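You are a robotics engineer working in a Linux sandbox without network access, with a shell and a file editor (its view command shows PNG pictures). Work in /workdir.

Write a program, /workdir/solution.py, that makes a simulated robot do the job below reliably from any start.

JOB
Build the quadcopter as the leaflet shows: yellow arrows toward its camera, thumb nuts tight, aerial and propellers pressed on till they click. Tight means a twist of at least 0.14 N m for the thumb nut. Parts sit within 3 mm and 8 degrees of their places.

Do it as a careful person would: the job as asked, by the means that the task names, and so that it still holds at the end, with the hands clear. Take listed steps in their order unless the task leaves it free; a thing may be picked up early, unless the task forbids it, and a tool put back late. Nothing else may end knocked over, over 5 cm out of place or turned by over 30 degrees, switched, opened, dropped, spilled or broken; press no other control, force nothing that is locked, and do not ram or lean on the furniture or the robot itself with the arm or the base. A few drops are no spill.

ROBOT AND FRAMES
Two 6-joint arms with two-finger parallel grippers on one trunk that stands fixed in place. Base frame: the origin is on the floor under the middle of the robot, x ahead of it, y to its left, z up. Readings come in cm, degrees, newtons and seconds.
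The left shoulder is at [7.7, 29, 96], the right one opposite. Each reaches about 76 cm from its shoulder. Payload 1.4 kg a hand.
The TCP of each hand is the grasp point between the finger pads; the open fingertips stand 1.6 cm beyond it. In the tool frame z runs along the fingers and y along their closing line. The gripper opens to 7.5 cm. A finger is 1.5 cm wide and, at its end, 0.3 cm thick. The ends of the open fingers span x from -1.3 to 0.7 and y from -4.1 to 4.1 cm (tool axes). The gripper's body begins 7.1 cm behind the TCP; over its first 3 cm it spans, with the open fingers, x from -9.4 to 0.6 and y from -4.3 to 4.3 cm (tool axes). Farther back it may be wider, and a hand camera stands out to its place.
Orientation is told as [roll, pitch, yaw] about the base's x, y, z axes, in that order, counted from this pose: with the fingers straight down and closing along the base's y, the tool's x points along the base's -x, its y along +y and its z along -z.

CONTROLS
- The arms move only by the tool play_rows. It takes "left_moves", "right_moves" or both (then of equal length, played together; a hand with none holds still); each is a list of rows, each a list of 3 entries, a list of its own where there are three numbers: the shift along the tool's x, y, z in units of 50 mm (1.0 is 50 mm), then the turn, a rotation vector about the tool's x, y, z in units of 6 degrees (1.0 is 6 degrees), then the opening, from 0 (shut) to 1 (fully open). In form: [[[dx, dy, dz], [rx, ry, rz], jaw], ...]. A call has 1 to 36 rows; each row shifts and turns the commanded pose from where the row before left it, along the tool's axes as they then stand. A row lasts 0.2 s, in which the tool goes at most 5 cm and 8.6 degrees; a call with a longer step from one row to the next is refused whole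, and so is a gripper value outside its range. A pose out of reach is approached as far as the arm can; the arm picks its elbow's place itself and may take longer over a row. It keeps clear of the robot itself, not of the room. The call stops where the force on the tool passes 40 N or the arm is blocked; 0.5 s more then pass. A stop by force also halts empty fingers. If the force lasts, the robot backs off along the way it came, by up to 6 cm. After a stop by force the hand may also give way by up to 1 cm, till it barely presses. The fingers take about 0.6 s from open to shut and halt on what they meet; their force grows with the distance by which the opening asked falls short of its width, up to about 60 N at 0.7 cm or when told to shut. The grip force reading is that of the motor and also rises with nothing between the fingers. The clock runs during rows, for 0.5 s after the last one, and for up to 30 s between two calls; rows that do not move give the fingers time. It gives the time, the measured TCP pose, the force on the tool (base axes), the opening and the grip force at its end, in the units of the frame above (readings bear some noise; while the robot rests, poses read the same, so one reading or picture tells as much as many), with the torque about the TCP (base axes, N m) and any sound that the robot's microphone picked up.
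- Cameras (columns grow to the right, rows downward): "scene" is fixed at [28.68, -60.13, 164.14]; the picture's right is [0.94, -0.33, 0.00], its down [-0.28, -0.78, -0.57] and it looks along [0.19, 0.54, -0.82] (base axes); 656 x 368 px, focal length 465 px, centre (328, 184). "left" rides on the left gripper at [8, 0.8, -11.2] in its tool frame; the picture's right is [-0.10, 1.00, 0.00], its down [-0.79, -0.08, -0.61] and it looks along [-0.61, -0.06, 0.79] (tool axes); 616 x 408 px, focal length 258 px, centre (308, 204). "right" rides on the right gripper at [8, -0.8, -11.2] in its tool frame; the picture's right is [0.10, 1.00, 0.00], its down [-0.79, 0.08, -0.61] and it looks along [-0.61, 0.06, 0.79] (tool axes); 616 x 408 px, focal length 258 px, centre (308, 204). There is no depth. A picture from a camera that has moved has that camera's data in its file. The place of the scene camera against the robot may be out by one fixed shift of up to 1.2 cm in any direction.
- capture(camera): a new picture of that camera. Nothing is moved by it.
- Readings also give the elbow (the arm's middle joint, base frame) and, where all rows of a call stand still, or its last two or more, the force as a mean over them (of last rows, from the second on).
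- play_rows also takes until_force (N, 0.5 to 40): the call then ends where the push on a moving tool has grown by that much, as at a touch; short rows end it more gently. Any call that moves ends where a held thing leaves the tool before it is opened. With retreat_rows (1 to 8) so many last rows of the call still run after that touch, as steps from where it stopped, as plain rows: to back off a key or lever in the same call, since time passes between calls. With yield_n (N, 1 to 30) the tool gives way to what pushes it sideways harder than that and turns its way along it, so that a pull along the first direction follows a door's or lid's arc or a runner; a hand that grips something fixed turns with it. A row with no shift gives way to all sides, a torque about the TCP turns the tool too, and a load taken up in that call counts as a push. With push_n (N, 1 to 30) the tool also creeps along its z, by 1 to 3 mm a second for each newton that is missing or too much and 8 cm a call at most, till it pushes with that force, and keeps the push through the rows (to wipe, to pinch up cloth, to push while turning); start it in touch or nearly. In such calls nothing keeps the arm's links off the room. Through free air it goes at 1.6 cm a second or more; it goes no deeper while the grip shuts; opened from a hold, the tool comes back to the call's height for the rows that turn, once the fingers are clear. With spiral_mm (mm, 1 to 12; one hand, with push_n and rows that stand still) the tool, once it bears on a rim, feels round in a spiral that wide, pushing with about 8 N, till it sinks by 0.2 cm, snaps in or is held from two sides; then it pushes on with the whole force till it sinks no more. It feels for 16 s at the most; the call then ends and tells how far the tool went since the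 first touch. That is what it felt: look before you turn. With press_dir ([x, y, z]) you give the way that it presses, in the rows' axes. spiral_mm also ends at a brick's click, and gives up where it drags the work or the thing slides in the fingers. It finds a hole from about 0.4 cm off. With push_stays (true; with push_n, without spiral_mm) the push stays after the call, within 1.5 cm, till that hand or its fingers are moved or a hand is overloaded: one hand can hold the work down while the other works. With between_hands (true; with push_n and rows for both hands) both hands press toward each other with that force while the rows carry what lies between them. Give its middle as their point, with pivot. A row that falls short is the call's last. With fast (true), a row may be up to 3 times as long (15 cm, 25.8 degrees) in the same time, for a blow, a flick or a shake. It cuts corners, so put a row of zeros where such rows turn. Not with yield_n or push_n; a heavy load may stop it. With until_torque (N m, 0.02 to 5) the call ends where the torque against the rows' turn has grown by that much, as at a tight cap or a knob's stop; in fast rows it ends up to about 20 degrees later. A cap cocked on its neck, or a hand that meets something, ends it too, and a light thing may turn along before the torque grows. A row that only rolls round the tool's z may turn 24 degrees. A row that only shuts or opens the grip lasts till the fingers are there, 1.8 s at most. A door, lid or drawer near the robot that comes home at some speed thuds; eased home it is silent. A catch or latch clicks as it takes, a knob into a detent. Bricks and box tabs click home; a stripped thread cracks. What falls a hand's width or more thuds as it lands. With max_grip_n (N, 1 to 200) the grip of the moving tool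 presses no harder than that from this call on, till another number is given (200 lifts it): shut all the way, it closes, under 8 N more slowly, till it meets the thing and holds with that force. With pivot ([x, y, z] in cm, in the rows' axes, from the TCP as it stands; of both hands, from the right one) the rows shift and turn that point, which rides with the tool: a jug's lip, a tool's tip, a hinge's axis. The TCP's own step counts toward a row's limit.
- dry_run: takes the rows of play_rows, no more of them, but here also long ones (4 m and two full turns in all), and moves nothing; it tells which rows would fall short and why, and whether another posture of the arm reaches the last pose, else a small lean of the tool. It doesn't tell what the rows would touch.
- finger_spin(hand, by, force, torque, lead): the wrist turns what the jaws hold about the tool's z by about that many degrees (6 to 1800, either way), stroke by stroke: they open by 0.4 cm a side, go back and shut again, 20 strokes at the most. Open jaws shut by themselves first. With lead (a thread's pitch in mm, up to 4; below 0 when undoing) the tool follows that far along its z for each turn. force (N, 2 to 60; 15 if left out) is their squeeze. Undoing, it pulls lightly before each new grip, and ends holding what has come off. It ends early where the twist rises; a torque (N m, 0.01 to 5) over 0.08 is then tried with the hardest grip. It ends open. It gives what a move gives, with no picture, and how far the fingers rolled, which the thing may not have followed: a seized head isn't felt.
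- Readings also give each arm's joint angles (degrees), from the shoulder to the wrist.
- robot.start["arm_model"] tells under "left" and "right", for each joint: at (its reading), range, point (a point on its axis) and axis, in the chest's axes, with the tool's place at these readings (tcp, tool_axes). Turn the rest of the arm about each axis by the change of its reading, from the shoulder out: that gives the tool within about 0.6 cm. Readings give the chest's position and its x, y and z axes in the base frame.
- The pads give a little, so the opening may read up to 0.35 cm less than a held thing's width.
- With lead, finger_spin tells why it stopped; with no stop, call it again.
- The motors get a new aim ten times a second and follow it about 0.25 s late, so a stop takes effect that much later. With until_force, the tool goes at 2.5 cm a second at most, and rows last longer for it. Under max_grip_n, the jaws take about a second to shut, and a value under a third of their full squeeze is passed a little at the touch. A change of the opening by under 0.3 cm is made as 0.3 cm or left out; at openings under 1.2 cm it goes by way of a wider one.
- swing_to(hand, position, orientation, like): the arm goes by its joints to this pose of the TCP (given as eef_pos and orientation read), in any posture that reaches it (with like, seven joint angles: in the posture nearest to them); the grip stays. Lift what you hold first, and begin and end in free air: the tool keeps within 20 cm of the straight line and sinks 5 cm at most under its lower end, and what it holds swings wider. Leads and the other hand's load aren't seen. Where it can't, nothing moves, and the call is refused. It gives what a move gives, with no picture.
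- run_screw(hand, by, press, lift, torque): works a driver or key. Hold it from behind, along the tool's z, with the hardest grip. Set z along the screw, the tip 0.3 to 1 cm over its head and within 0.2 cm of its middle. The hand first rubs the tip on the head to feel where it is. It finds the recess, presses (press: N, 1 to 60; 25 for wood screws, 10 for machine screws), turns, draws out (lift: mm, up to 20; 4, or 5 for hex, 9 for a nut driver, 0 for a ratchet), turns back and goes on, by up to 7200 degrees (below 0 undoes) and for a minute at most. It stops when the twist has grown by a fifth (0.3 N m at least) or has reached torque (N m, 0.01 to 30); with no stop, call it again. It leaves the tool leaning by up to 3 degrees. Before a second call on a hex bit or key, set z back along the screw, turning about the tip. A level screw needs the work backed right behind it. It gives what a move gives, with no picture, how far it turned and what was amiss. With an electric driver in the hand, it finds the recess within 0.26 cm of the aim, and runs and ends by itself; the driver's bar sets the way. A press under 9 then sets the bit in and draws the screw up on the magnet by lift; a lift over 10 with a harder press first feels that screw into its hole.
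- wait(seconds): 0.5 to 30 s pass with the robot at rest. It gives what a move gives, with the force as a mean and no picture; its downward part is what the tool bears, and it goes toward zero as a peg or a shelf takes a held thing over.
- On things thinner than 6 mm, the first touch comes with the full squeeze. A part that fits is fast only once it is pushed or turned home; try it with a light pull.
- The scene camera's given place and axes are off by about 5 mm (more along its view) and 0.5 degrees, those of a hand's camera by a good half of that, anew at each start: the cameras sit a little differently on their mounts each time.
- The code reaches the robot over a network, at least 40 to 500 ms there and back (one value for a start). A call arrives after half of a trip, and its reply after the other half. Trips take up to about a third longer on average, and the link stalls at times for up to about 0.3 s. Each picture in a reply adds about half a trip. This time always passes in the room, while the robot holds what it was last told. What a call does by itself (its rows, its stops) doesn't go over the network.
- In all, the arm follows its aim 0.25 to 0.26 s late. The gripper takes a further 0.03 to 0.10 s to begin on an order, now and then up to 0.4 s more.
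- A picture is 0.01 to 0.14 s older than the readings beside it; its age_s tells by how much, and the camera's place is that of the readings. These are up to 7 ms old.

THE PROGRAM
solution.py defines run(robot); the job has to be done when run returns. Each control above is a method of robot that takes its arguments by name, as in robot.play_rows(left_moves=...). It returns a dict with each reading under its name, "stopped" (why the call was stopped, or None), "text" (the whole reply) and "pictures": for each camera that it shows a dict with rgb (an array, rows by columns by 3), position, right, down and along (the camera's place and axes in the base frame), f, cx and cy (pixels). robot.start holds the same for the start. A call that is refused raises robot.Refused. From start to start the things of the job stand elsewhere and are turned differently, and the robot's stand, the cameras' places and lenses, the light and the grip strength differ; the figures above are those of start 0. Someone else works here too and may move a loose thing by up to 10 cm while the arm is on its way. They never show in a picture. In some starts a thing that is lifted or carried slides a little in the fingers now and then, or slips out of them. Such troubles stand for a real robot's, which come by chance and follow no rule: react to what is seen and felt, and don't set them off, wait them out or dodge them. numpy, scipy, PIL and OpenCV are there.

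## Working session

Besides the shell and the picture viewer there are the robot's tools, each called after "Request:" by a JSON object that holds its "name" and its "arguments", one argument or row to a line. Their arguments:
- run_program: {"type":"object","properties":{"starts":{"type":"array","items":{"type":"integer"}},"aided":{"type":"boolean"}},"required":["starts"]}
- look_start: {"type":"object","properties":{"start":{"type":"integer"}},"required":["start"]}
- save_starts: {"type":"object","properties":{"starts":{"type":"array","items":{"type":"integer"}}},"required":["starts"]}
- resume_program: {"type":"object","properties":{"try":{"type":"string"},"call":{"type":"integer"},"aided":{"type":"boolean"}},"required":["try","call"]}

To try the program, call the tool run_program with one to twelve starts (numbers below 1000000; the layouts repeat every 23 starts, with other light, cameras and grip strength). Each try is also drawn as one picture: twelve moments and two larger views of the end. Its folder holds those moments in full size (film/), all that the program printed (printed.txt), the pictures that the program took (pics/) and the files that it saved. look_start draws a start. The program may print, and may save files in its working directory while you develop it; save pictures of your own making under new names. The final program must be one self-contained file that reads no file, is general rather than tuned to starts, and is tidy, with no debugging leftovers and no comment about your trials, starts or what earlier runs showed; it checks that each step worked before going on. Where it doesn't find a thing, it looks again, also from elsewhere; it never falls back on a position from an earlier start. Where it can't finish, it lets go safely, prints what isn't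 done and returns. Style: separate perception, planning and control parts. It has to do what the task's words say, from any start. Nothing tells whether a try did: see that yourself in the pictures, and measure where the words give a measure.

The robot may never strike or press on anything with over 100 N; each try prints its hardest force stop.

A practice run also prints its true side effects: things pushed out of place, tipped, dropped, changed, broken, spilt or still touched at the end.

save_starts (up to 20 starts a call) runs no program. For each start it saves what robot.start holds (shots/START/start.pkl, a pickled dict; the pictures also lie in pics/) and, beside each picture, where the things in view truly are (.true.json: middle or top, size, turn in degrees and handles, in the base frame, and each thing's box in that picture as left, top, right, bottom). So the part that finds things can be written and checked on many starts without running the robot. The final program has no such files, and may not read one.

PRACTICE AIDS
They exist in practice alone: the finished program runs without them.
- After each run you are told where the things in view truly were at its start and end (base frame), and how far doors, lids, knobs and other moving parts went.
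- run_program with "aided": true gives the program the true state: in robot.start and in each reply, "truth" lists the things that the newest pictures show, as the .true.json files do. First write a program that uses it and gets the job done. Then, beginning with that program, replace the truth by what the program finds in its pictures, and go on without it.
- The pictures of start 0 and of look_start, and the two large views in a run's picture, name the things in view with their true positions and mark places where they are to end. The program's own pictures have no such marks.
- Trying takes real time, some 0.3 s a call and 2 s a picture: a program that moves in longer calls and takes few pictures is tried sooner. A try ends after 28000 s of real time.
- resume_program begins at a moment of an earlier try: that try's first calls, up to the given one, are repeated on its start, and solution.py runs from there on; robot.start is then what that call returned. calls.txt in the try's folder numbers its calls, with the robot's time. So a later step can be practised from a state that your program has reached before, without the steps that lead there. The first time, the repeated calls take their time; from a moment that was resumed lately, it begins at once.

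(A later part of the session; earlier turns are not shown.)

```bash
cd /workdir; ls runs/015_start1/pics | tr '\n' ' '; grep -n "def stroke" -A32 src/60_plan.py; grep -n "^NUT\b\|^DECK\|^def nut\|^def deck\|THREAD_PITCH =\|STROKE_STEP =" -A12 src/20_parts.py src/60_plan.py | head -90
```

```text
574_right.json 574_right.png 576_right.json 576_right.png 578_right.json 578_right.png 583_right.json 583_right.png 586_left.json 586_left.png 587_right.json 587_right.png 589_left.json 589_left.png 590_right.json 590_right.png 601_left.json 601_left.png 602_right.json 602_right.png 605_left.json 605_left.png 606_right.json 606_right.png 613_left.json 613_left.png 615_left.json 615_left.png 617_left.json 617_left.png 619_left.json 619_left.png 621_left.json 621_left.png 623_left.json 623_left.png 626_left.json 626_left.png 628_left.json 628_left.png 630_left.json 630_left.png 712_left.json 712_left.png 713_right.json 713_right.png 718_left.json 718_left.png 720_left.json 720_left.png 722_left.json 722_left.png 724_left.json 724_left.png 726_left.json 726_left.png 728_left.json 728_left.png 730_left.json 730_left.png 732_left.json 732_left.png 734_left.json 734_left.png 739_right.json 739_right.png 741_right.json 741_right.png 743_right.json 743_right.png 749_right.json 749_right.png 751_right.json 751_right.png 757_right.json 757_right.png 759_left.json 759_left.png 761_left.json 761_left.png 769_left.json 769_left.png 772_left.json 772_left.png 773_right.json 773_right.png 775_left.json 775_left.png 776_right.json 776_right.png 790_left.json 790_left.png 791_right.json 791_right.png 794_left.json 794_left.png 795_right.json 795_right.png 797_left.json 797_left.png 798_right.json 798_right.png 810_left.json 810_left.png 819_left.json 819_left.png 820_right.json 820_right.png 824_left.json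 824_left.png 825_right.json 825_right.png 828_left.json 828_left.png 829_right.json 829_right.png 832_left.json 832_left.png 834_left.json 834_left.png 842_left.json 842_left.png 444:    def stroke(self, nut, seat):
445-        """The hand that can make the longest clockwise sweep round a nut at its seat, and its poses on the way."""
446-        grips, relief = grips_of(NUT), Relief([*(body for body in self.scene.built if body is not nut), *self.scene.loose])
447-        upright = grips.poses[grips.poses[:, 2, 2] < -0.5][:, None]
448-        bearings = np.arange(0, -2 * np.pi, -STROKE_STEP)
449-        tools = shift(*seat[:3, 3]) @ turn(Z, bearings) @ upright
450-        flat, sweeps = tools.reshape(-1, 4, 4), []
451-        widths = np.full(len(flat), grips.widths[0])
452-        room = relief.hand_cost(flat, widths, widths + 2 * Grips.LEAST_PLAY) + 1.5 * (flat[:, 2, 3] - flat[:, 2, 3].min())
453-        for side, chain in zip(SIDES, self.scene.chains):
454-            costs = (room + reach_cost(chain, flat, 2)).reshape(tools.shape[:2])
455-            totals = np.zeros(costs.shape)
456-            for length in range(1, len(bearings) // 3):
457-                totals += np.roll(costs, 1 - length, 1)
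458-                grip, first = np.unravel_index(totals.argmin(), totals.shape)
459-                merit = np.log(length) - 0.25 * totals[grip, first] / length
460-                sweeps.append((merit, side, np.roll(tools[grip], -first, 0)[:length]))
461-        return max(sweeps, key=lambda sweep: sweep[0])[1:]
462-
463-    @staticmethod
464-    def _best(kind, takings, leavings):
465-        totals, grips = takings.costs + leavings.costs, grips_of(kind)
466-        best = hand, grip = np.unravel_index(totals.argmin(), totals.shape)
467-        if np.isfinite(totals[best]):
468-            return Move(SIDES[hand], grips.poses[grip], grips.widths[grip], takings.ways[best], leavings.ways[best], totals[best])
469-        return None
470-
471-
472-# ================================================================================= planning: routes
473-
474-# Balls round the hand and the wrist: x, y, z and radius in the tool's axes.
475-HAND_BALLS = np.array([(0, 0, 0, 1.9), (-1, 2.5, -1, 2.7), (-1, -2.5, -1, 2.7), (-3, 0, -4.5, 5.2), (-4.4, 0, -8, 6),
476-                       (-4.4, 0, -13, 4), (-4.4, 0, -17, 5), (8.6, 0, -12, 2.7), (3.5, 0, -12.5, 2.2)])
src/20_parts.py:17:ARM_THICK, BOARD_THICK, SPACER_TALL, NUT_TALL, THREAD_PITCH = 1.0, 0.3, 2.2, 1.2, 0.08
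src/20_parts.py-18-MOTOR_OUT, BELL_TOP, SHAFT_SEAT, SHAFT_TOP = 8.82, 2.38, 2.88, 3.7
src/20_parts.py-19-SOCKET_BACK, SOCKET_SEAT, SOCKET_TOP = 1.2, 1.9, 2.9
src/20_parts.py-20-BLADE_PITCH = {"green propeller": -0.31, "white propeller": 0.31}
src/20_parts.py-21-
src/20_parts.py-22-
src/20_parts.py-23-def hole(height, at=(0, 0), material="dark"):
src/20_parts.py-24-    """The mouth of a bore, as a spot on the face that it opens in."""
src/20_parts.py-25-    return rod(0.3, (height - 0.01, height + 0.01), material, at=at, sides=10)
src/20_parts.py-26-
src/20_parts.py-27-
src/20_parts.py-28-def board_solids(material):
src/20_parts.py-29-    outline = [(a * x, b * y) for a, b in CORNERS for x, y in ((4.11, 3.82), (3.82, 4.11))]
--
src/20_parts.py:87:def deck_solids():
src/20_parts.py-88-    """Origin: the middle of the underside; x points along the arrow."""
src/20_parts.py-89-    block = Solid([(a * (2.5 - inset), b * (1.5 - inset), z) for a, b in CORNERS
src/20_parts.py-90-                   for inset, z in ((0, BOARD_THICK), (0, 1.54), (0.2, 1.74))], "dark")
src/20_parts.py-91-    socket = rod(0.76, (1.74, SOCKET_TOP), "mixed", "white", at=(-SOCKET_BACK, 0), sides=16)
src/20_parts.py-92-    return board_solids("dark") + [block, socket, hole(SOCKET_TOP, (-SOCKET_BACK, 0)), arrow(0.78, 2.29, 1.07, 1.74)]
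src/20_parts.py-93-
src/20_parts.py-94-
src/20_parts.py-95-def ring_solids(radius, height, material):
src/20_parts.py-96-    """Origin: the middle of the underside."""
src/20_parts.py-97-    return [rod(radius, (0, height), material), hole(0), hole(height)]
src/20_parts.py-98-
src/20_parts.py-99-
--
src/20_parts.py:180:DECK = Kind("controller deck", deck_solids(), "dark", 1, [-Z, Z], (0, 0, 0.5))
src/20_parts.py-181-SPACER = ring_kind("spacer", 0.635, SPACER_TALL, "red")
src/20_parts.py:182:NUT = ring_kind("thumb nut", 1.05, NUT_TALL, "yellow")
src/20_parts.py-183-AERIAL = Kind("aerial", aerial_solids(), "dark", 1, [X, Z], (0, 0, 4.8), is_round=True, push=15)
src/20_parts.py-184-GREEN_PROPELLER, WHITE_PROPELLER = PROPELLERS = [
src/20_parts.py-185-    Kind(name, propeller_solids(name.split()[0], pitch), name.split()[0], 2, [-Z, Y], (0, 0, 0.7), [turn(Z, np.pi)],
src/20_parts.py-186-         rests_on_mat=2, push=23) for name, pitch in BLADE_PITCH.items()]
src/20_parts.py-187-LOOSE_KINDS = [POWER_BOARD, ORANGE_ARM, BLUE_ARM, DECK, GREEN_PROPELLER, NUT, SPACER, AERIAL, WHITE_PROPELLER]
src/20_parts.py-188-for _kind in (ORANGE_ARM, BLUE_ARM):
src/20_parts.py-189-    _kind.rests.append(shift(-ORANGE_ARM.shape.middle[0], 0, MAT_TOP + PLATE_TOP))
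src/20_parts.py-190-
src/20_parts.py-191-
src/20_parts.py-192-class Slot:
src/20_parts.py-193-    """A part's place in the drone, in the axes of the part that bears it, and how far it slides on to get there.
src/20_parts.py-194-
--
src/60_plan.py:233:STROKE_STEP = rad(7.5)
src/60_plan.py-234-
src/60_plan.py-235-
src/60_plan.py-236-class Table:
src/60_plan.py-237-    """For each hand and grip, the cheapest way to take up or to leave a part."""
src/60_plan.py-238-
src/60_plan.py-239-    def __init__(self, kind):
src/60_plan.py-240-        self.costs = np.full((len(SIDES), len(grips_of(kind).poses)), np.inf)
src/60_plan.py-241-        self.ways = np.empty(self.costs.shape, object)
src/60_plan.py-242-
src/60_plan.py-243-    def offer(self, hand, grips, costs, way):
src/60_plan.py-244-        """Takes in rows of grips and costs; way gives what is to be kept for a row."""
src/60_plan.py-245-        order = np.argsort(costs)
```

```bash
cd /workdir; python3 - <<'E'
import cv2,numpy as np
f=lambda n:cv2.imread(f'runs/015_start1/pics/{n}_left.png')
ims=[cv2.resize(f(n)[100:330,190:430],None,fx=2,fy=2,interpolation=cv2.INTER_CUBIC) for n in (613,718,720,722,728,730)]
im=np.vstack([np.hstack(ims[:3]),np.hstack(ims[3:])]); im=(255*(im/255.)**.7).astype(np.uint8)
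cv2.imwrite('/tmp/m.png',im)
E
```

```text
(no output)
```

View /tmp/m.png

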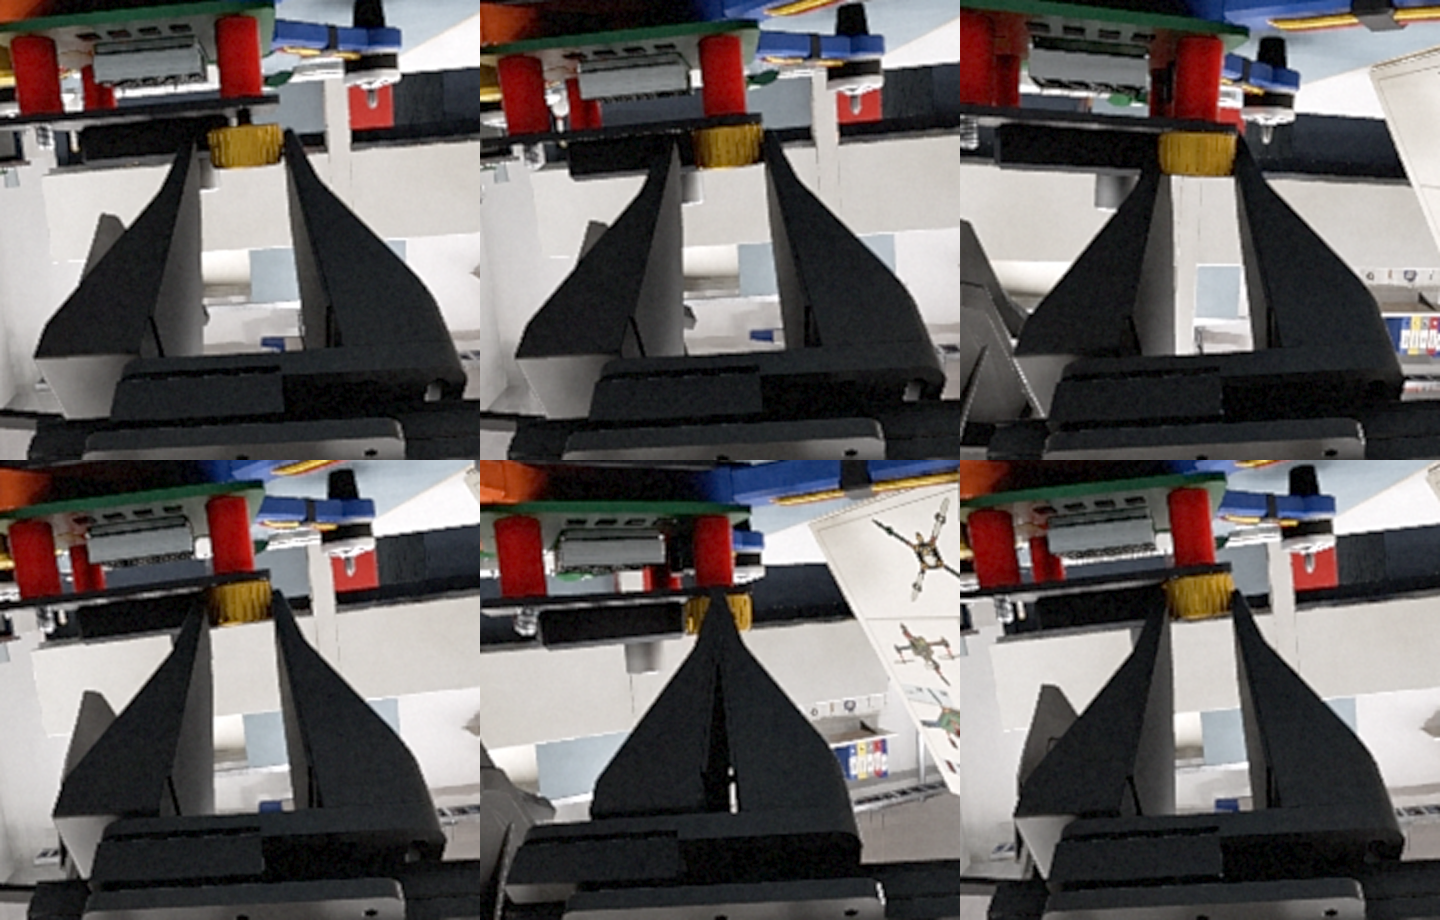

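```bash
cd /workdir; cat src/60_plan.py
```

```text
# =================================================================================== planning: room

def tool_pose(position, bearing, lean, spin=0.0):
    """The fingers lean from straight down toward a bearing, and are then spun about their own axis."""
    return moved(turn(Z, bearing) @ turn(Y, -np.asarray(lean)) @ pose(FINGERS_DOWN) @ turn(Z, spin), position)


def thinned(points, spacing):
    return points[np.unique(np.round(points / spacing), axis=0, return_index=True)[1]]


CAMERA = box((-1.5, 1.5), (-2.2, 2.2), (-2.6, 0.2), "dark").placed(shift(8, 0, -11.2) @ turn(Y, rad(-37.7)))
HAND = Shape([*PALM.solids, CAMERA, box((-2, 8.5), (-0.8, 0.8), (-13.3, -11.7), "dark"),
              rod(3.6, (-20, -13), "dark", at=(-4.4, 0), sides=8)], spacing=0.5)


def hand_clouds():
    """Points on the fingertips, the fingers and the rest of the hand, each with the side that it opens to."""
    finger = FINGERS[0]
    end, root = (np.array([(x, y, z) for x in (least, 0.6) for y in (inner, outer)]) for z, least, inner, outer in FINGER_SECTIONS[:2])
    faces = np.linspace((end[:2] + end[2:]) / 2, (root[:2] + root[2:]) / 2, 4)[1:]
    tip = np.vstack([rows.reshape(-1, 3) for rows in (np.linspace(end, root, 10), np.linspace(end[:2], end[2:], 5)[1:-1], faces)])
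    shank = thinned(finger.cloud[finger.cloud[:, 2] < -1.2], 1.2)
    rest = np.vstack([CAMERA.corners, thinned(HAND.cloud, 2.2)])
    pairs = [np.vstack([np.c_[points * [1, side, 1], np.full(len(points), side / 2)] for side in (1, -1)]) for points in (tip, shank)]
    return *pairs, np.c_[rest, np.zeros(len(rest))]


FINGERTIPS, SHANKS, HAND_BULK = hand_clouds()
# What stands round the mat, in its axes: the table, the leaflet behind the mat, and room for other things.
SURROUNDINGS = Shape([box((-21.5, 40), (-60, 60), (-1, TABLE_TOP - MAT_TOP), "white"), box((29, 40), (-60, 60), (0, 30), "white"),
                      Solid([(x, y, z) for x, z in ((21.5, 0), (40, 0), (29, 28), (40, 28)) for y in (-20, 20)], "white"),
                      *(box((-21, 40), (56 * side, 60 * side), (0, 10), "white") for side in (1, -1))], spacing=20)


class Relief:
    """The heights of bodies on a grid, once for each of three margins round them."""
    CELL, MARGINS, LOW, SIZE = 0.1, (1, 4, 10), np.array([15, -80]), (950, 1600)

    def __init__(self, bodies):
        self.heights = np.zeros((len(self.MARGINS), *self.SIZE), np.float32)
        for body in bodies:
            (i, j), patch = self._patch(body.shape, body.pose.tobytes())
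            field = self.heights[:, i:i + patch.shape[1], j:j + patch.shape[2]]
            np.maximum(field, patch[:, :field.shape[1], :field.shape[2]], out=field)

    @classmethod
    @functools.lru_cache(200)
    def _patch(cls, shape, packed_pose):
        """The first cell and the heights of the piece of the grid that one body covers."""
        at = moved(np.frombuffer(packed_pose).reshape(4, 4), np.r_[-cls.LOW, 0])
        cells = apply(at, shape.corners)[:, :2] / cls.CELL
        first = np.maximum(cells.min(0) - max(cls.MARGINS) - 1, 0).astype(int)
        heights = np.zeros(np.maximum(cells.max(0) + max(cls.MARGINS) + 2 - first, 1).astype(int), np.float32)
        normals = shape.normals @ at[:3, :3].T
        planes = np.split(np.c_[normals, shape.levels + normals @ at[:3, 3]], shape.starts[1:])
        for solid, own in zip(shape.solids, planes):
            corners, own = apply(at, solid.corners), own[own[:, 2] > 0.15]
            outline = cv2.convexHull(np.round(8 * (corners[:, :2] / cls.CELL - first - 0.5))[:, ::-1].astype(np.int32))
            i, j = np.nonzero(cv2.fillConvexPoly(np.zeros(heights.shape, np.uint8), outline, 1, shift=3))
            tops = (own[:, 3] - (np.c_[i, j] + first + 0.5) * cls.CELL @ own[:, :2].T) / own[:, 2]
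            heights[i, j] = np.maximum(heights[i, j], tops.min(1, initial=corners[:, 2].max()))
        discs = [cv2.getStructuringElement(cv2.MORPH_ELLIPSE, (2 * margin + 1,) * 2) for margin in cls.MARGINS]
        return first, np.array([cv2.dilate(heights, disc) for disc in discs])

    def gaps(self, poses, points, margins, widths=0.0):
        """For each margin and pose, the least height of the points over the relief.

        A fourth column of the points tells what share of the width they move along y.
        """
        points = np.c_[points[:, :3], np.ones(len(points)), points[:, 3:].sum(1)].T.astype(np.float32)
        rows = np.concatenate([poses[:, :3], poses[:, :3, 1:2] * np.reshape(widths, (-1, 1, 1))], 2).astype(np.float32)
        rows[:, :2, 3] -= self.LOW
        rows[:, :2] /= self.CELL
        gaps = np.zeros((len(margins), len(poses)))
        for first in range(0, len(poses), 1000):
            x, y, z = np.swapaxes(rows[first:first + 1000], 0, 1) @ points
            cells = x.astype(np.int32) * self.SIZE[1] + y.astype(np.int32)
            gaps[:, first:first + 1000] = [(z - self.heights[k].take(cells, mode="clip")).min(1) for k in margins]
        return gaps

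    def hand_cost(self, tools, widths, openings):
        """How tight it is for a hand to come straight down to these poses and shut; infinite where it would touch."""
        costs, rows = np.zeros(len(tools)), np.arange(len(tools))
        checks = [(FINGERTIPS, openings, (0, 1, 2), 0.12, 0.4), (HAND_BULK, openings, (2,), 0.4, 2),
                  (SHANKS, openings, (1, 2), 0.2, 0.6), (FINGERTIPS, widths, (0,), 0.12, 0.13)]
        for cloud, apart, margins, least, ample in checks:
            gaps = self.gaps(tools[rows], cloud, margins, apart[rows])
            costs[rows] += np.where(gaps[0] < least, np.inf, 0.5 * np.clip((ample - gaps) / (ample - least), 0, 1).sum(0))
            rows = rows[np.isfinite(costs[rows])]
        return costs

    def part_cost(self, kind, poses):
        """Infinite where a part that comes straight down to these poses would be too near to something."""
        return np.where(self.gaps(poses, kind.shape.cloud, [1])[0] > -0.1, 0, np.inf)


def reach_cost(chain, tools, rise=3.0):
    """How near to the arm's limits it is to be at these poses, and so far over them."""
    room = chain.room(tools)
    rows = room > 0.2
    room[rows] = np.minimum(room[rows], chain.room(moved(tools[rows], rise * Z)) + 0.2)
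    return np.where(room > 0.2, 0.3 * np.maximum(3.5 - room, 0) + np.maximum(1.5 - room, 0) ** 2, np.inf)


def push_cost(chain, kind, poses, tools):
    """How hard it is for the arm to press a part home with its tool at these poses."""
    joints = chain.joints_for(tools)
    lead = kind.push * chain.lead(joints, (inverse(tools) @ poses)[:, :3, 3], kind in PROPELLERS)
    beyond = np.maximum(chain.limits[:, 0] - joints - 1.3 * lead, joints + 1.3 * lead - chain.limits[:, 1])
    return (np.abs(lead).max(1) / rad(8)) ** 2 + np.maximum(beyond, 0).sum(1) / rad(2)


# ================================================================================== planning: grips

# A way to hold a part: the tool's pose and the point between the pads in the part's axes, the width
# there, the cost, and what it adds to the cost to fit the part with this grip.
Grip = collections.namedtuple("Grip", "pose site width cost fitting")
LEANS = [-45, -40, -30, -20, -10, 0, 10, 20, 30, 35, 40, 45, 50, 55, 60]


def handle(site, bearings, width, depths, leans=LEANS, cost=0.0, fitting=0.0, axes=np.eye(4)):
    """Grips on a site of a part, from bearings and with leans in degrees, and with the fingertips so far past it."""
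    return [Grip(moved(axes @ tool_pose((0, 0, 0), rad(bearing), rad(lean)), site) @ shift(0.38 * max(depth, 0), 0, depth - 1.55),
                 site, width, cost + 1.2 * (max(depths) - depth), fitting + 0.3 * ((lean - 15) / 25) ** 2)
            for bearing in bearings for lean in leans for depth in depths]


def end_handle(site, width, depths, cost, pitch=0.0):
    """Grips that shut along a part's z, or so far off it, while it lies on its side."""
    return [grip for side in (1, -1) for grip in handle(site, (0, 180), width, depths, LEANS, cost, np.inf, turn(X, pitch + side * np.pi / 2))]


def handles_of(kind):
    along, across, all_round, over = (0, 180), (90, 270), range(0, 360, 30), range(-140, 141, 5)
    if kind in (ORANGE_ARM, BLUE_ARM):
        return [*(grip for x, fitting in ((2.4, 0), (3.6, 0.4), (6.0, 2.5)) for grip in handle((x, 0, 0.45), along, 1.56, (0.45, 0.7, 1.0), fitting=fitting)),
                *handle((-1, 0, 0.6), along, 1.62, (0.1, 0.4), cost=2, fitting=np.inf),
                *handle((MOTOR_OUT, 0, 1.75), all_round, 2.72, [0.2], LEANS[3:], 0.7, 6),
                *handle((MOTOR_OUT, 0, 1.9), across, 2.72, (0.4, 0.9), over[::2], 1, np.inf),
                *handle((MOTOR_OUT, 0, -0.9), across, 1.55, [0.4], range(-180, 180, 10), 1, np.inf)]
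    if kind is POWER_BOARD:
        return [grip for bearing, width in zip(range(0, 360, 90), (3.22, 3.36) * 2) for back, cost in ((0, 0), (1.1, 0.7))
                for grip in handle(apply(turn(Z, rad(bearing)), (-back, 0, 1.1)), [bearing], width, (-0.1, 0.15, 0.5), cost=cost)]
    if kind is DECK:
        return [*(grip for x in (0, -1.5, 1.5) for grip in handle((x, 0, 1.2), along, 3.0, (0, 0.25, 0.55), cost=0.5 * abs(x))),
                *handle((0, 0, 1.2), across, 5.0, (0, 0.25, 0.55), cost=0.3),
                *handle((-SOCKET_BACK, 0, 2.5), all_round, 1.52, (-0.1, 0.35), LEANS[5:], 0.8, 1.5)]
    if kind is SPACER:
        return handle((0, 0, 1.55), [0], 1.27, (0.2, 0.5, 0.8), over)
    if kind is NUT:
        return handle((0, 0, 0.85), [0], 2.1, (0, 0.2, 0.45), over)
    if kind is AERIAL:
        pin_in_sight, pin_hidden = [lean for lean in over if lean >= 15], [lean for lean in over if lean < 15]
        return [*(grip for leans, fitting in ((pin_in_sight, 0), (pin_hidden, np.inf))
                  for grip in handle((0, 0, 5.85), [0], 3.8, (0.5, 1.0, 1.4), leans, 0, fitting)),
                *handle((0, 0, 1.45), [0], 1.24, (-0.1, 0.3), over, 1, np.inf),
                *handle((0, 0, 3.2), [0], 0.6, [0.4], over, 1.2, np.inf), *end_handle((0, 1.2, 6.03), 1.49, (0.1, 0.5), 1.2)]
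    return [*handle((0, 0, 0.85), along, 1.57, (0.1, 0.3, 0.55)),
            *(grip for z, cost in ((1.35, 0.5), (1.55, 0.7), (1.75, 1.1))
              for grip in handle((0, 0, z), across, 1.57, (0, 0.4), [*range(-100, 30, 10), *range(30, 101, 5)], cost, 2.5)),
            *end_handle((0, 0, 1), 2.0, (-0.1, 0.3), 1),
            *(grip for side in (1, -1) for grip in end_handle((2.6 * side, 0, 0.54), 0.2, (-0.1, 0.3), 2.5, side * BLADE_PITCH[kind.name]))]


# Rows of grips that can be used: the gripped part's pose, the grip's number, and the hand's pose, width and opening.
Options = collections.namedtuple("Options", "poses grips tools widths openings costs")


class Grips:
    """The ways of holding one kind of part. Its twins are the turns that leave it as it is."""
    PLAY, LEAST_PLAY = 0.45, 0.25
    PLAY_COSTS = {LEAST_PLAY: 2.0, 0.5: 0.6, 0.85: 0.0, 1.4: 0.0}

    def __init__(self, kind):
        self.kind = kind
        self.poses, self.sites, self.widths, self.costs, self.fitting = map(np.array, zip(*handles_of(kind)))
        spins = turn(Z, rad(np.arange(0, 360, 15.0)))
        self.twins = (kind.symmetries[:, None] @ spins).reshape(-1, 4, 4) if kind.is_round else kind.symmetries

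    def at(self, poses, costs=0.0, play=PLAY):
        """The grips from above on the part at each of these poses."""
        tools = poses[:, None] @ self.poses
        turns, grips = np.nonzero((tools[..., 2, 2] < -0.4) & (np.abs(tools[..., 2, 1]) < 0.6))
        costs = np.broadcast_to(costs, len(poses))[turns] + self.costs[grips]
        return Options(poses[turns], grips, tools[turns, grips], self.widths[grips], self.widths[grips] + 2 * play, costs)

    def loosely(self, at):
        """The grips on a part that lies so, with those that turn it a little as the fingers shut on it."""
        exact, rows = self.at(at @ self.twins), []
        sites, closing = apply(exact.poses, self.sites[exact.grips, None])[:, 0], exact.tools[:, :3, 1]
        slopes = np.arcsin(closing[:, 2])
        for levelling, twist, play in itertools.product((0, 1), rad([0, 12, -12, 24, -24, 33, -33]), self.PLAY_COSTS):
            needed = (np.abs(slopes) > 0.04 * levelling - 1e-6) & (np.abs(slopes) < 0.5 + (1 - levelling)) & (play < 1 + 3 * abs(twist))
            step = turn(Z, twist, sites) @ turn(unit(np.cross(closing, Z)), -levelling * slopes, sites)
            costs = exact.costs + 4 * (abs(twist) + levelling * np.abs(slopes)) + self.PLAY_COSTS[play]
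            option = Options(step @ exact.poses, exact.grips, step @ exact.tools, exact.widths, exact.widths + 2 * play, costs)
            rows.append([column[needed & (option.openings < FULL_OPENING)] for column in option])
        return Options(*map(np.concatenate, zip(*rows)))

    def lapsing(self, at):
        """The grips that leave a part so, with those from which it still has to tip back to its rest."""
        tilts = rad([0, 10, -10, 20, -20] if self.kind in PROPELLERS and at[2, 2] > 0.9 else [0])
        poses = at @ self.twins[:, None] @ shift(z=0.85 * np.abs(np.sin(tilts))) @ turn(X, tilts)
        return self.at(poses.reshape(-1, 4, 4), np.tile(3 * np.abs(tilts), len(self.twins)))

    def usable(self, found, at, relief):
        """Those options in which the open hand gets past the relief, and past the part itself as it lies."""
        costs = found.costs + 3 * np.abs(found.tools[:, 2, 1])
        own = Relief([Body(self.kind.shape, at)])
        near, farther = own.gaps(found.tools, FINGERTIPS, (0, 1), found.openings)
        costs = np.where((near > 0.1) & (np.abs(found.tools[:, 2, 1]) < 0.45), costs + 0.6 * (farther < 0.1) + 2 * np.maximum(0.3 - near, 0), np.inf)
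        rows = np.flatnonzero(np.isfinite(costs))
        costs[rows] += relief.hand_cost(found.tools[rows], found.widths[rows], found.openings[rows])
        rows = np.flatnonzero(np.isfinite(costs))
        costs[rows[own.gaps(found.tools[rows], SHANKS, [0], found.openings[rows])[0] < 0.1]] = np.inf
        return Options(*(column[np.isfinite(costs)] for column in found._replace(costs=costs)))


grips_of = functools.cache(Grips)


# ================================================================================== planning: moves

# Where a part is taken up: its pose as the shut fingers have it, and how far they must open before.
Taking = collections.namedtuple("Taking", "part pose opening")
# Where a part is let go: at its slot, or at a spot where it will come to this rest.
Leaving = collections.namedtuple("Leaving", "pose slot rest")
# One pick and place. The grip is the tool's pose in the part's axes.
Move = collections.namedtuple("Move", "side grip width taking leaving cost")
STROKE_STEP = rad(7.5)


class Table:
    """For each hand and grip, the cheapest way to take up or to leave a part."""

    def __init__(self, kind):
        self.costs = np.full((len(SIDES), len(grips_of(kind).poses)), np.inf)
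        self.ways = np.empty(self.costs.shape, object)
< truncated lines 242-368 >
...e])
        return move

    def _takings(self, parts, kind, fixed, loose=None):
        table, grips = Table(kind), grips_of(kind)
        for part in parts:
            found = grips.usable(grips.loosely(part.pose), part.pose, fixed)
            crowding = (loose or self.loose_relief(part)).hand_cost(found.tools, found.widths, found.openings)
            costs = found.costs + np.minimum(crowding, self.CLEARING_COST) + part.failures * RANDOM.uniform(0, 2, len(crowding))
            for hand, chain in enumerate(self.scene.chains):
                table.offer(hand, found.grips, costs + reach_cost(chain, found.tools),
                            lambda row: Taking(part, found.poses[row], found.openings[row]))
        return table

    def _fittings(self, slots, ghosts):
        kind = slots[0].kind
        table, grips, fixed, loose = Table(kind), grips_of(kind), self.fixed_relief(ghosts), self.loose_relief()
        spins = rad(np.arange(0, 360, 15.0) if kind.is_round or kind in PROPELLERS else np.zeros(1))
        for slot in slots:
            askew = (kind in PROPELLERS) * 1.0 * (np.abs(np.sin(spins)) > 0.1)
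            at = slot.goal
            found = grips.usable(grips.at(at @ turn(Z, spins), askew, Grips.LEAST_PLAY), at, fixed)
            crowding = loose.hand_cost(found.tools, found.widths, found.openings)
            costs = found.costs + np.minimum(crowding, self.CLEARING_COST) + grips.fitting[found.grips]
            for tool in slot.tried:
                change = offset(tool, found.tools) / np.r_[[1.5] * 3, rad([25] * 3)]
                costs += 1.5 * np.exp(-np.sum(change ** 2, -1))
            for hand, chain in enumerate(self.scene.chains):
                effort = reach_cost(chain, found.tools, slot.entry + 1.2) + push_cost(chain, kind, found.poses, found.tools)
                table.offer(hand, found.grips, costs + effort, lambda row: Leaving(found.poses[row], slot, None))
        return table

    def _add_spots(self, parts, goals, spots, ghosts, keep_clear=()):
        """Offers to the table of spots those from which further moves lead these parts to the goals."""
        scene, kind, layers = self.scene, parts[0].kind, []
        relief = self.fixed_relief([*ghosts, *scene.loose])
        crowded = Relief([*scene.holders, *scene.built, *scene.loose, *ghosts, *keep_clear])
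        for rest in kind.rests[:kind.rests_on_mat]:
            steps = self._free_places(kind, rest, crowded)[:80 if kind.is_round else 300]
            if len(steps):
                taking = self._spot_table(kind, True, rest, steps, relief)
                alike = kind not in PROPELLERS or rest[2, 2] < 0.9
                layers.append((rest, steps, taking[0], *(taking if alike else self._spot_table(kind, False, rest, steps, relief))))
        for rest, steps, taking, leaving, poses in layers * 4:
            onward = (taking + np.minimum(goals.costs, spots.costs)).min((1, 2)) + self.MOVE_COST + 1.5 * (rest[2, 2] < 0.9)
            carried = cdist(steps[:, :2, 3], [part.middle[:2] for part in parts]).min(1)
            totals = leaving + (onward + 0.025 * carried)[:, None, None]
            for hand, (best, costs) in enumerate(zip(totals.argmin(0), totals.min(0))):
                spots.offer(hand, np.arange(len(best)), costs, lambda row: Leaving(poses(best[row], hand, row), None, steps[best[row]] @ rest))

    def _free_places(self, kind, rest, relief):
        """Random shifts and turns that bring a part from its rest to where it lies free on the mat."""
        places = apply(self.scene.mat.pose, RANDOM.uniform([-16, -40, 0], [12, 40, 0], (3000, 3)))
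        steps = shift(*places.T[:2]) @ turn(Z, RANDOM.uniform(-np.pi, np.pi, len(places)))
        corners = apply(steps @ rest, kind.shape.corners[::4])
        steps = steps[beyond_mat(self.scene.mat, corners.reshape(-1, 3)).reshape(len(steps), -1).max(1) < -1]
        return steps[relief.gaps(moved(steps @ rest, -MAT_TOP / 2 * Z), thinned(kind.shape.cloud, 0.8), [2])[0] > 0]

    def _spot_table(self, kind, taking, rest, steps, relief):
        """The cost for each spot, hand and grip, and a function that gives the pose of the part gripped so."""
        grips, middle = grips_of(kind), shift(*self.scene.mat.pose[:2, 3])
        at = middle @ rest
        found = grips.usable(grips.at(at @ grips.twins) if taking else grips.lapsing(at), at, Relief([self.scene.mat]))
        steps = steps @ inverse(middle)
        tools = steps[:, None] @ found.tools
        reach = np.array([reach_cost(chain, tools.reshape(-1, 4, 4)).reshape(tools.shape[:2]) for chain in self.scene.chains])
        spots, rows = np.nonzero(np.isfinite(reach).any(0))
        room = relief.hand_cost(tools[spots, rows], found.widths[rows], found.openings[rows]) + found.costs[rows]
        table = np.full((len(steps), len(SIDES), len(grips.poses)), np.inf)
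        chosen = np.zeros(table.shape, int)
        for hand, costs in enumerate(room + reach[:, spots, rows]):
            order = np.argsort(-costs)
            cells = spots[order], hand, found.grips[rows[order]]
            table[cells], chosen[cells] = costs[order], rows[order]
        return table, lambda spot, hand, grip: steps[spot] @ found.poses[chosen[spot, hand, grip]]

    def stroke(self, nut, seat):
        """The hand that can make the longest clockwise sweep round a nut at its seat, and its poses on the way."""
        grips, relief = grips_of(NUT), Relief([*(body for body in self.scene.built if body is not nut), *self.scene.loose])
        upright = grips.poses[grips.poses[:, 2, 2] < -0.5][:, None]
        bearings = np.arange(0, -2 * np.pi, -STROKE_STEP)
        tools = shift(*seat[:3, 3]) @ turn(Z, bearings) @ upright
        flat, sweeps = tools.reshape(-1, 4, 4), []
        widths = np.full(len(flat), grips.widths[0])
        room = relief.hand_cost(flat, widths, widths + 2 * Grips.LEAST_PLAY) + 1.5 * (flat[:, 2, 3] - flat[:, 2, 3].min())
        for side, chain in zip(SIDES, self.scene.chains):
            costs = (room + reach_cost(chain, flat, 2)).reshape(tools.shape[:2])
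            totals = np.zeros(costs.shape)
            for length in range(1, len(bearings) // 3):
                totals += np.roll(costs, 1 - length, 1)
                grip, first = np.unravel_index(totals.argmin(), totals.shape)
                merit = np.log(length) - 0.25 * totals[grip, first] / length
                sweeps.append((merit, side, np.roll(tools[grip], -first, 0)[:length]))
        return max(sweeps, key=lambda sweep: sweep[0])[1:]

    @staticmethod
    def _best(kind, takings, leavings):
        totals, grips = takings.costs + leavings.costs, grips_of(kind)
        best = hand, grip = np.unravel_index(totals.argmin(), totals.shape)
        if np.isfinite(totals[best]):
            return Move(SIDES[hand], grips.poses[grip], grips.widths[grip], takings.ways[best], leavings.ways[best], totals[best])
        return None


# ================================================================================= planning: routes

# Balls round the hand and the wrist: x, y, z and radius in the tool's axes.
HAND_BALLS = np.array([(0, 0, 0, 1.9), (-1, 2.5, -1, 2.7), (-1, -2.5, -1, 2.7), (-3, 0, -4.5, 5.2), (-4.4, 0, -8, 6),
                       (-4.4, 0, -13, 4), (-4.4, 0, -17, 5), (8.6, 0, -12, 2.7), (3.5, 0, -12.5, 2.2)])
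FOREARM_RADIUS, ARMS_APART = 4.5, 4.0
# Left hand's stations for the survey: x, y, z, and bearing, lean and spin in degrees.
SURVEY = [(60, 40, 92, -30, 30, 45), (54, 48, 88, -30, 15, 45), (48, 48, 88, 0, 0, 90), (36, 48, 88, -30, 30, 0),
          (42, 32, 88, 30, 15, -45), (60, 32, 92, 30, 30, 0), (54, 24, 92, 0, 15, 0), (42, 24, 88, 0, -10, 0),
          (36, 0, 92, 0, 15, 0), (48, 0, 92, -30, 15, 90), (54, 8, 92, -30, 15, 90), (60, 24, 92, -30, 15, 90)]


def survey_stations(relief, scatter):
    """Pairs of poses; the right hand goes round the mirrored stations half a round later, which keeps the hands apart."""
    left = np.array(SURVEY, float)
    stations = np.vstack([left, np.roll(left * [1, -1, 1, -1, 1, -1], len(left) // 2, axis=0)])
    stations += scatter * RANDOM.uniform([-3, -3, 0, -8, -5, -15], [0, 3, 0, 8, 5, 15], stations.shape)
    tools = tool_pose(stations[:, :3], *rad(stations[:, 3:].T))
    tools[:, 2, 3] += np.clip(3 - relief.gaps(tools, np.vstack([FINGERTIPS, HAND_BULK]), [2], FULL_OPENING)[0], 0, 6)
    return zip(*np.split(tools, 2))


def home_pose(chain):
    return tool_pose((44, 40 * chain.sign, 96), 0, rad(15))


def aside_pose(chain):
    return tool_pose((30, 48 * chain.sign, 100), 0, rad(15))


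def paced(route, speed=1.0):
    """Thins a dense route out to one pose a row, easing in and out."""
    shifts = norm(np.diff(route[:, :3, 3], axis=0), axis=1) / 4.0
    turns = norm(rotvec(inverse(route[:-1]) @ route[1:]), axis=1) / rad(8)
    effort = np.r_[0, np.cumsum(np.maximum(shifts, turns))] / speed
    count = math.ceil(effort[-1] + 1.9)
    rates = np.minimum(np.minimum(np.arange(1, count + 1) * 0.35, (np.arange(count, 0, -1) - 0.6) * 0.35), 1)
    return route[np.minimum(np.searchsorted(effort, np.cumsum(rates) / rates.sum() * effort[-1]), len(route) - 1)]


def route_between(chain, start, goal, relief, load):
    """Rows of poses from start to goal: straight up, over the relief by even turns of the joints, straight down.

    The load holds the points of what is carried, in the tool's axes.
    """
    points = np.vstack([FINGERTIPS, SHANKS, HAND_BULK, np.c_[load, np.zeros(len(load))]])
    for level in np.arange(min(start[2, 3], goal[2, 3]), MAT_TOP + 30, 1.5):
        ends = np.array([moved(at, max(level - at[2, 3], 0) * Z) for at in (start, goal)])
        swing = chain.true_tool(np.linspace(*chain.joints_for(chain.reachable(ends)), 120))
        away = np.minimum(*(norm(swing[:, :3, 3] - at[:3, 3], axis=1) + 5 * angle_between(swing[:, :3, 0], at[:3, 0]) for at in ends))
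        gaps = np.minimum(*(relief.gaps(swing, points, [2], width)[0] for width in (0, FULL_OPENING)))
        if np.all(gaps > np.minimum(1 + 0.5 * away, 3)):
            break
    rise, descent = chain.reachable(blend(start, ends[0], 40)), chain.reachable(blend(ends[1], goal, 40))
    return paced(np.concatenate([[start], rise, swing[1:-1], descent]))


def arm_balls(chain, tools):
    """Balls round the forearm and the hand for each of these poses."""
    points = apply(chain.placement(), chain.forward(chain.joints_for(tools))[1])
    forearm = points[:, 2:3] + np.linspace(0, 1, 5)[:, None] * (points[:, 3:4] - points[:, 2:3])
    return np.concatenate([apply(tools, HAND_BALLS[:, :3]), forearm], 1), np.r_[HAND_BALLS[:, 3], [FOREARM_RADIUS] * 5]


def arm_gaps(chain, tools, other_chain, other_tools):
    """The gap between the two arms for each pair of their poses."""
    (a, radii), (b, other_radii) = arm_balls(chain, tools), arm_balls(other_chain, other_tools)
    distances = cdist(a.reshape(-1, 3), b.reshape(-1, 3)).reshape(*a.shape[:2], *b.shape[:2])
    return (distances - radii[:, None, None] - other_radii).min((1, 3))


def staggered(chains, routes):
    """The two routes with one of them delayed as little as keeps the arms apart, or None if nothing does."""
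    gaps = arm_gaps(chains[0], routes[0], chains[1], routes[1])
    clear = ndimage.minimum_filter(gaps, 3, mode="nearest") >= min(ARMS_APART, gaps[0, 0] - 0.7, gaps[-1, -1] - 0.7)
    lengths = np.array(gaps.shape)
    delays = [np.array([max(-k, 0), max(k, 0)]) for k in range(-lengths[1] - 1, lengths[0] + 2)]
    for delay in sorted(delays, key=lambda delay: ((lengths + delay).max(), delay.sum())):
        rows = np.clip(np.arange((lengths + delay).max())[:, None] - delay, 0, lengths - 1)
        if clear[rows[:, 0], rows[:, 1]].all():
            return [route[own] for route, own in zip(routes, rows.T)]
    return None


def viewpoints(chain, point, distances, slopes, relief):
    """Random free poses from which a hand's camera sees a point within these distances and slopes, and its lines of sight."""
    count = 5000
    bearings = heading(point - chain.foot) + RANDOM.uniform(-1.3, 1.3, count)
    lenses = tool_pose((0, 0, 0), bearings, RANDOM.uniform(-0.2, 0.9, count), RANDOM.uniform(-1.5, 1.5, count)) @ chain.mount
    sights = (lenses[:, :3, :3] @ unit(RANDOM.uniform([-0.75, -0.5, 1], [0.75, -0.22, 1], (count, 3)))[..., None])[..., 0]
    lenses[:, :3, 3] = point - RANDOM.uniform(*distances, (count, 1)) * sights
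    tools = lenses @ inverse(chain.mount)
    rows = np.flatnonzero((chain.room(tools) > 2) & (-sights[:, 2] > slopes[0]) & (-sights[:, 2] < slopes[1]))
    rows = rows[relief.gaps(tools[rows], np.vstack([FINGERTIPS, HAND_BULK]), [2], FULL_OPENING)[0] > 3]
    return tools[rows], point - lenses[rows, :3, 3]


def watch_pose(chain, present, point, other_chain, other_tools, other_width, relief, built, margin):
    """A pose from which an idle hand's camera sees a point well, and from the side of the other hand's view."""
    tools, sights = viewpoints(chain, point, (15, 30), (0.2, 0.8), relief)
    rows = arm_gaps(chain, tools, other_chain, other_tools).min(1) > ARMS_APART + margin
    if not rows.any():
        return None
    tools, sights = tools[rows], sights[rows]
    sideways = unit(np.cross(point - (other_tools[0] @ other_chain.mount)[:3, 3], Z))
    merits = np.abs(unit(sights) @ sideways) + 0.3 * unit(sights)[:, 2] - norm(sights, axis=1) / 25 - norm(tools[:, :3, 3] - present[:3, 3], axis=1) / 150
    marks = np.array([(0.7 * a, 0.7 * b, z) for a, b in CORNERS for z in (0, 1)] + [(0, 0, 0.2)] * 4)
    eyes, towards = np.repeat(point - sights, len(marks), 0), (sights[:, None] + marks).reshape(-1, 3)
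    hidden = np.zeros(len(eyes), bool)
    fingers = [Body(shape, other_tools[0] @ shift(y=side * other_width / 2)) for shape, side in zip(FINGERS, (1, -1))]
    for body in [Body(HAND, other_tools[0]), *fingers, *built]:
        hidden |= body.shape.cast(apply(inverse(body.pose), eyes), unit(towards) @ body.pose[:3, :3])[0] < norm(towards, axis=1) - 0.9
    return tools[np.argmax(merits - 2 * hidden.reshape(len(tools), -1).mean(1))]


def round_of(chains, point, count, relief):
    """So many pairs of poses from which the hands see a point from sides as different as can be."""
    choices, seen, pairs = [viewpoints(chain, point, (22, 34), (0.45, 1), relief) for chain in chains], [], []
    for _ in range(count):
        pair = [aside_pose(chain) for chain in chains]
        for own in np.argsort([norm(chain.foot - point) for chain in chains]):
            tools, sights = choices[own]
            rows = np.flatnonzero(arm_gaps(chains[own], tools, chains[1 - own], pair[1 - own][None])[:, 0] > ARMS_APART + 5)
            if len(rows):
                novelty = cdist(unit(sights[rows]), seen).min(1) if seen else 0
                best = rows[np.argmax(novelty - norm(sights[rows], axis=1) / 40)]
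                pair[own] = tools[best]
                seen.append(unit(sights[best]))
        pairs.append(pair)
    return pairs
```

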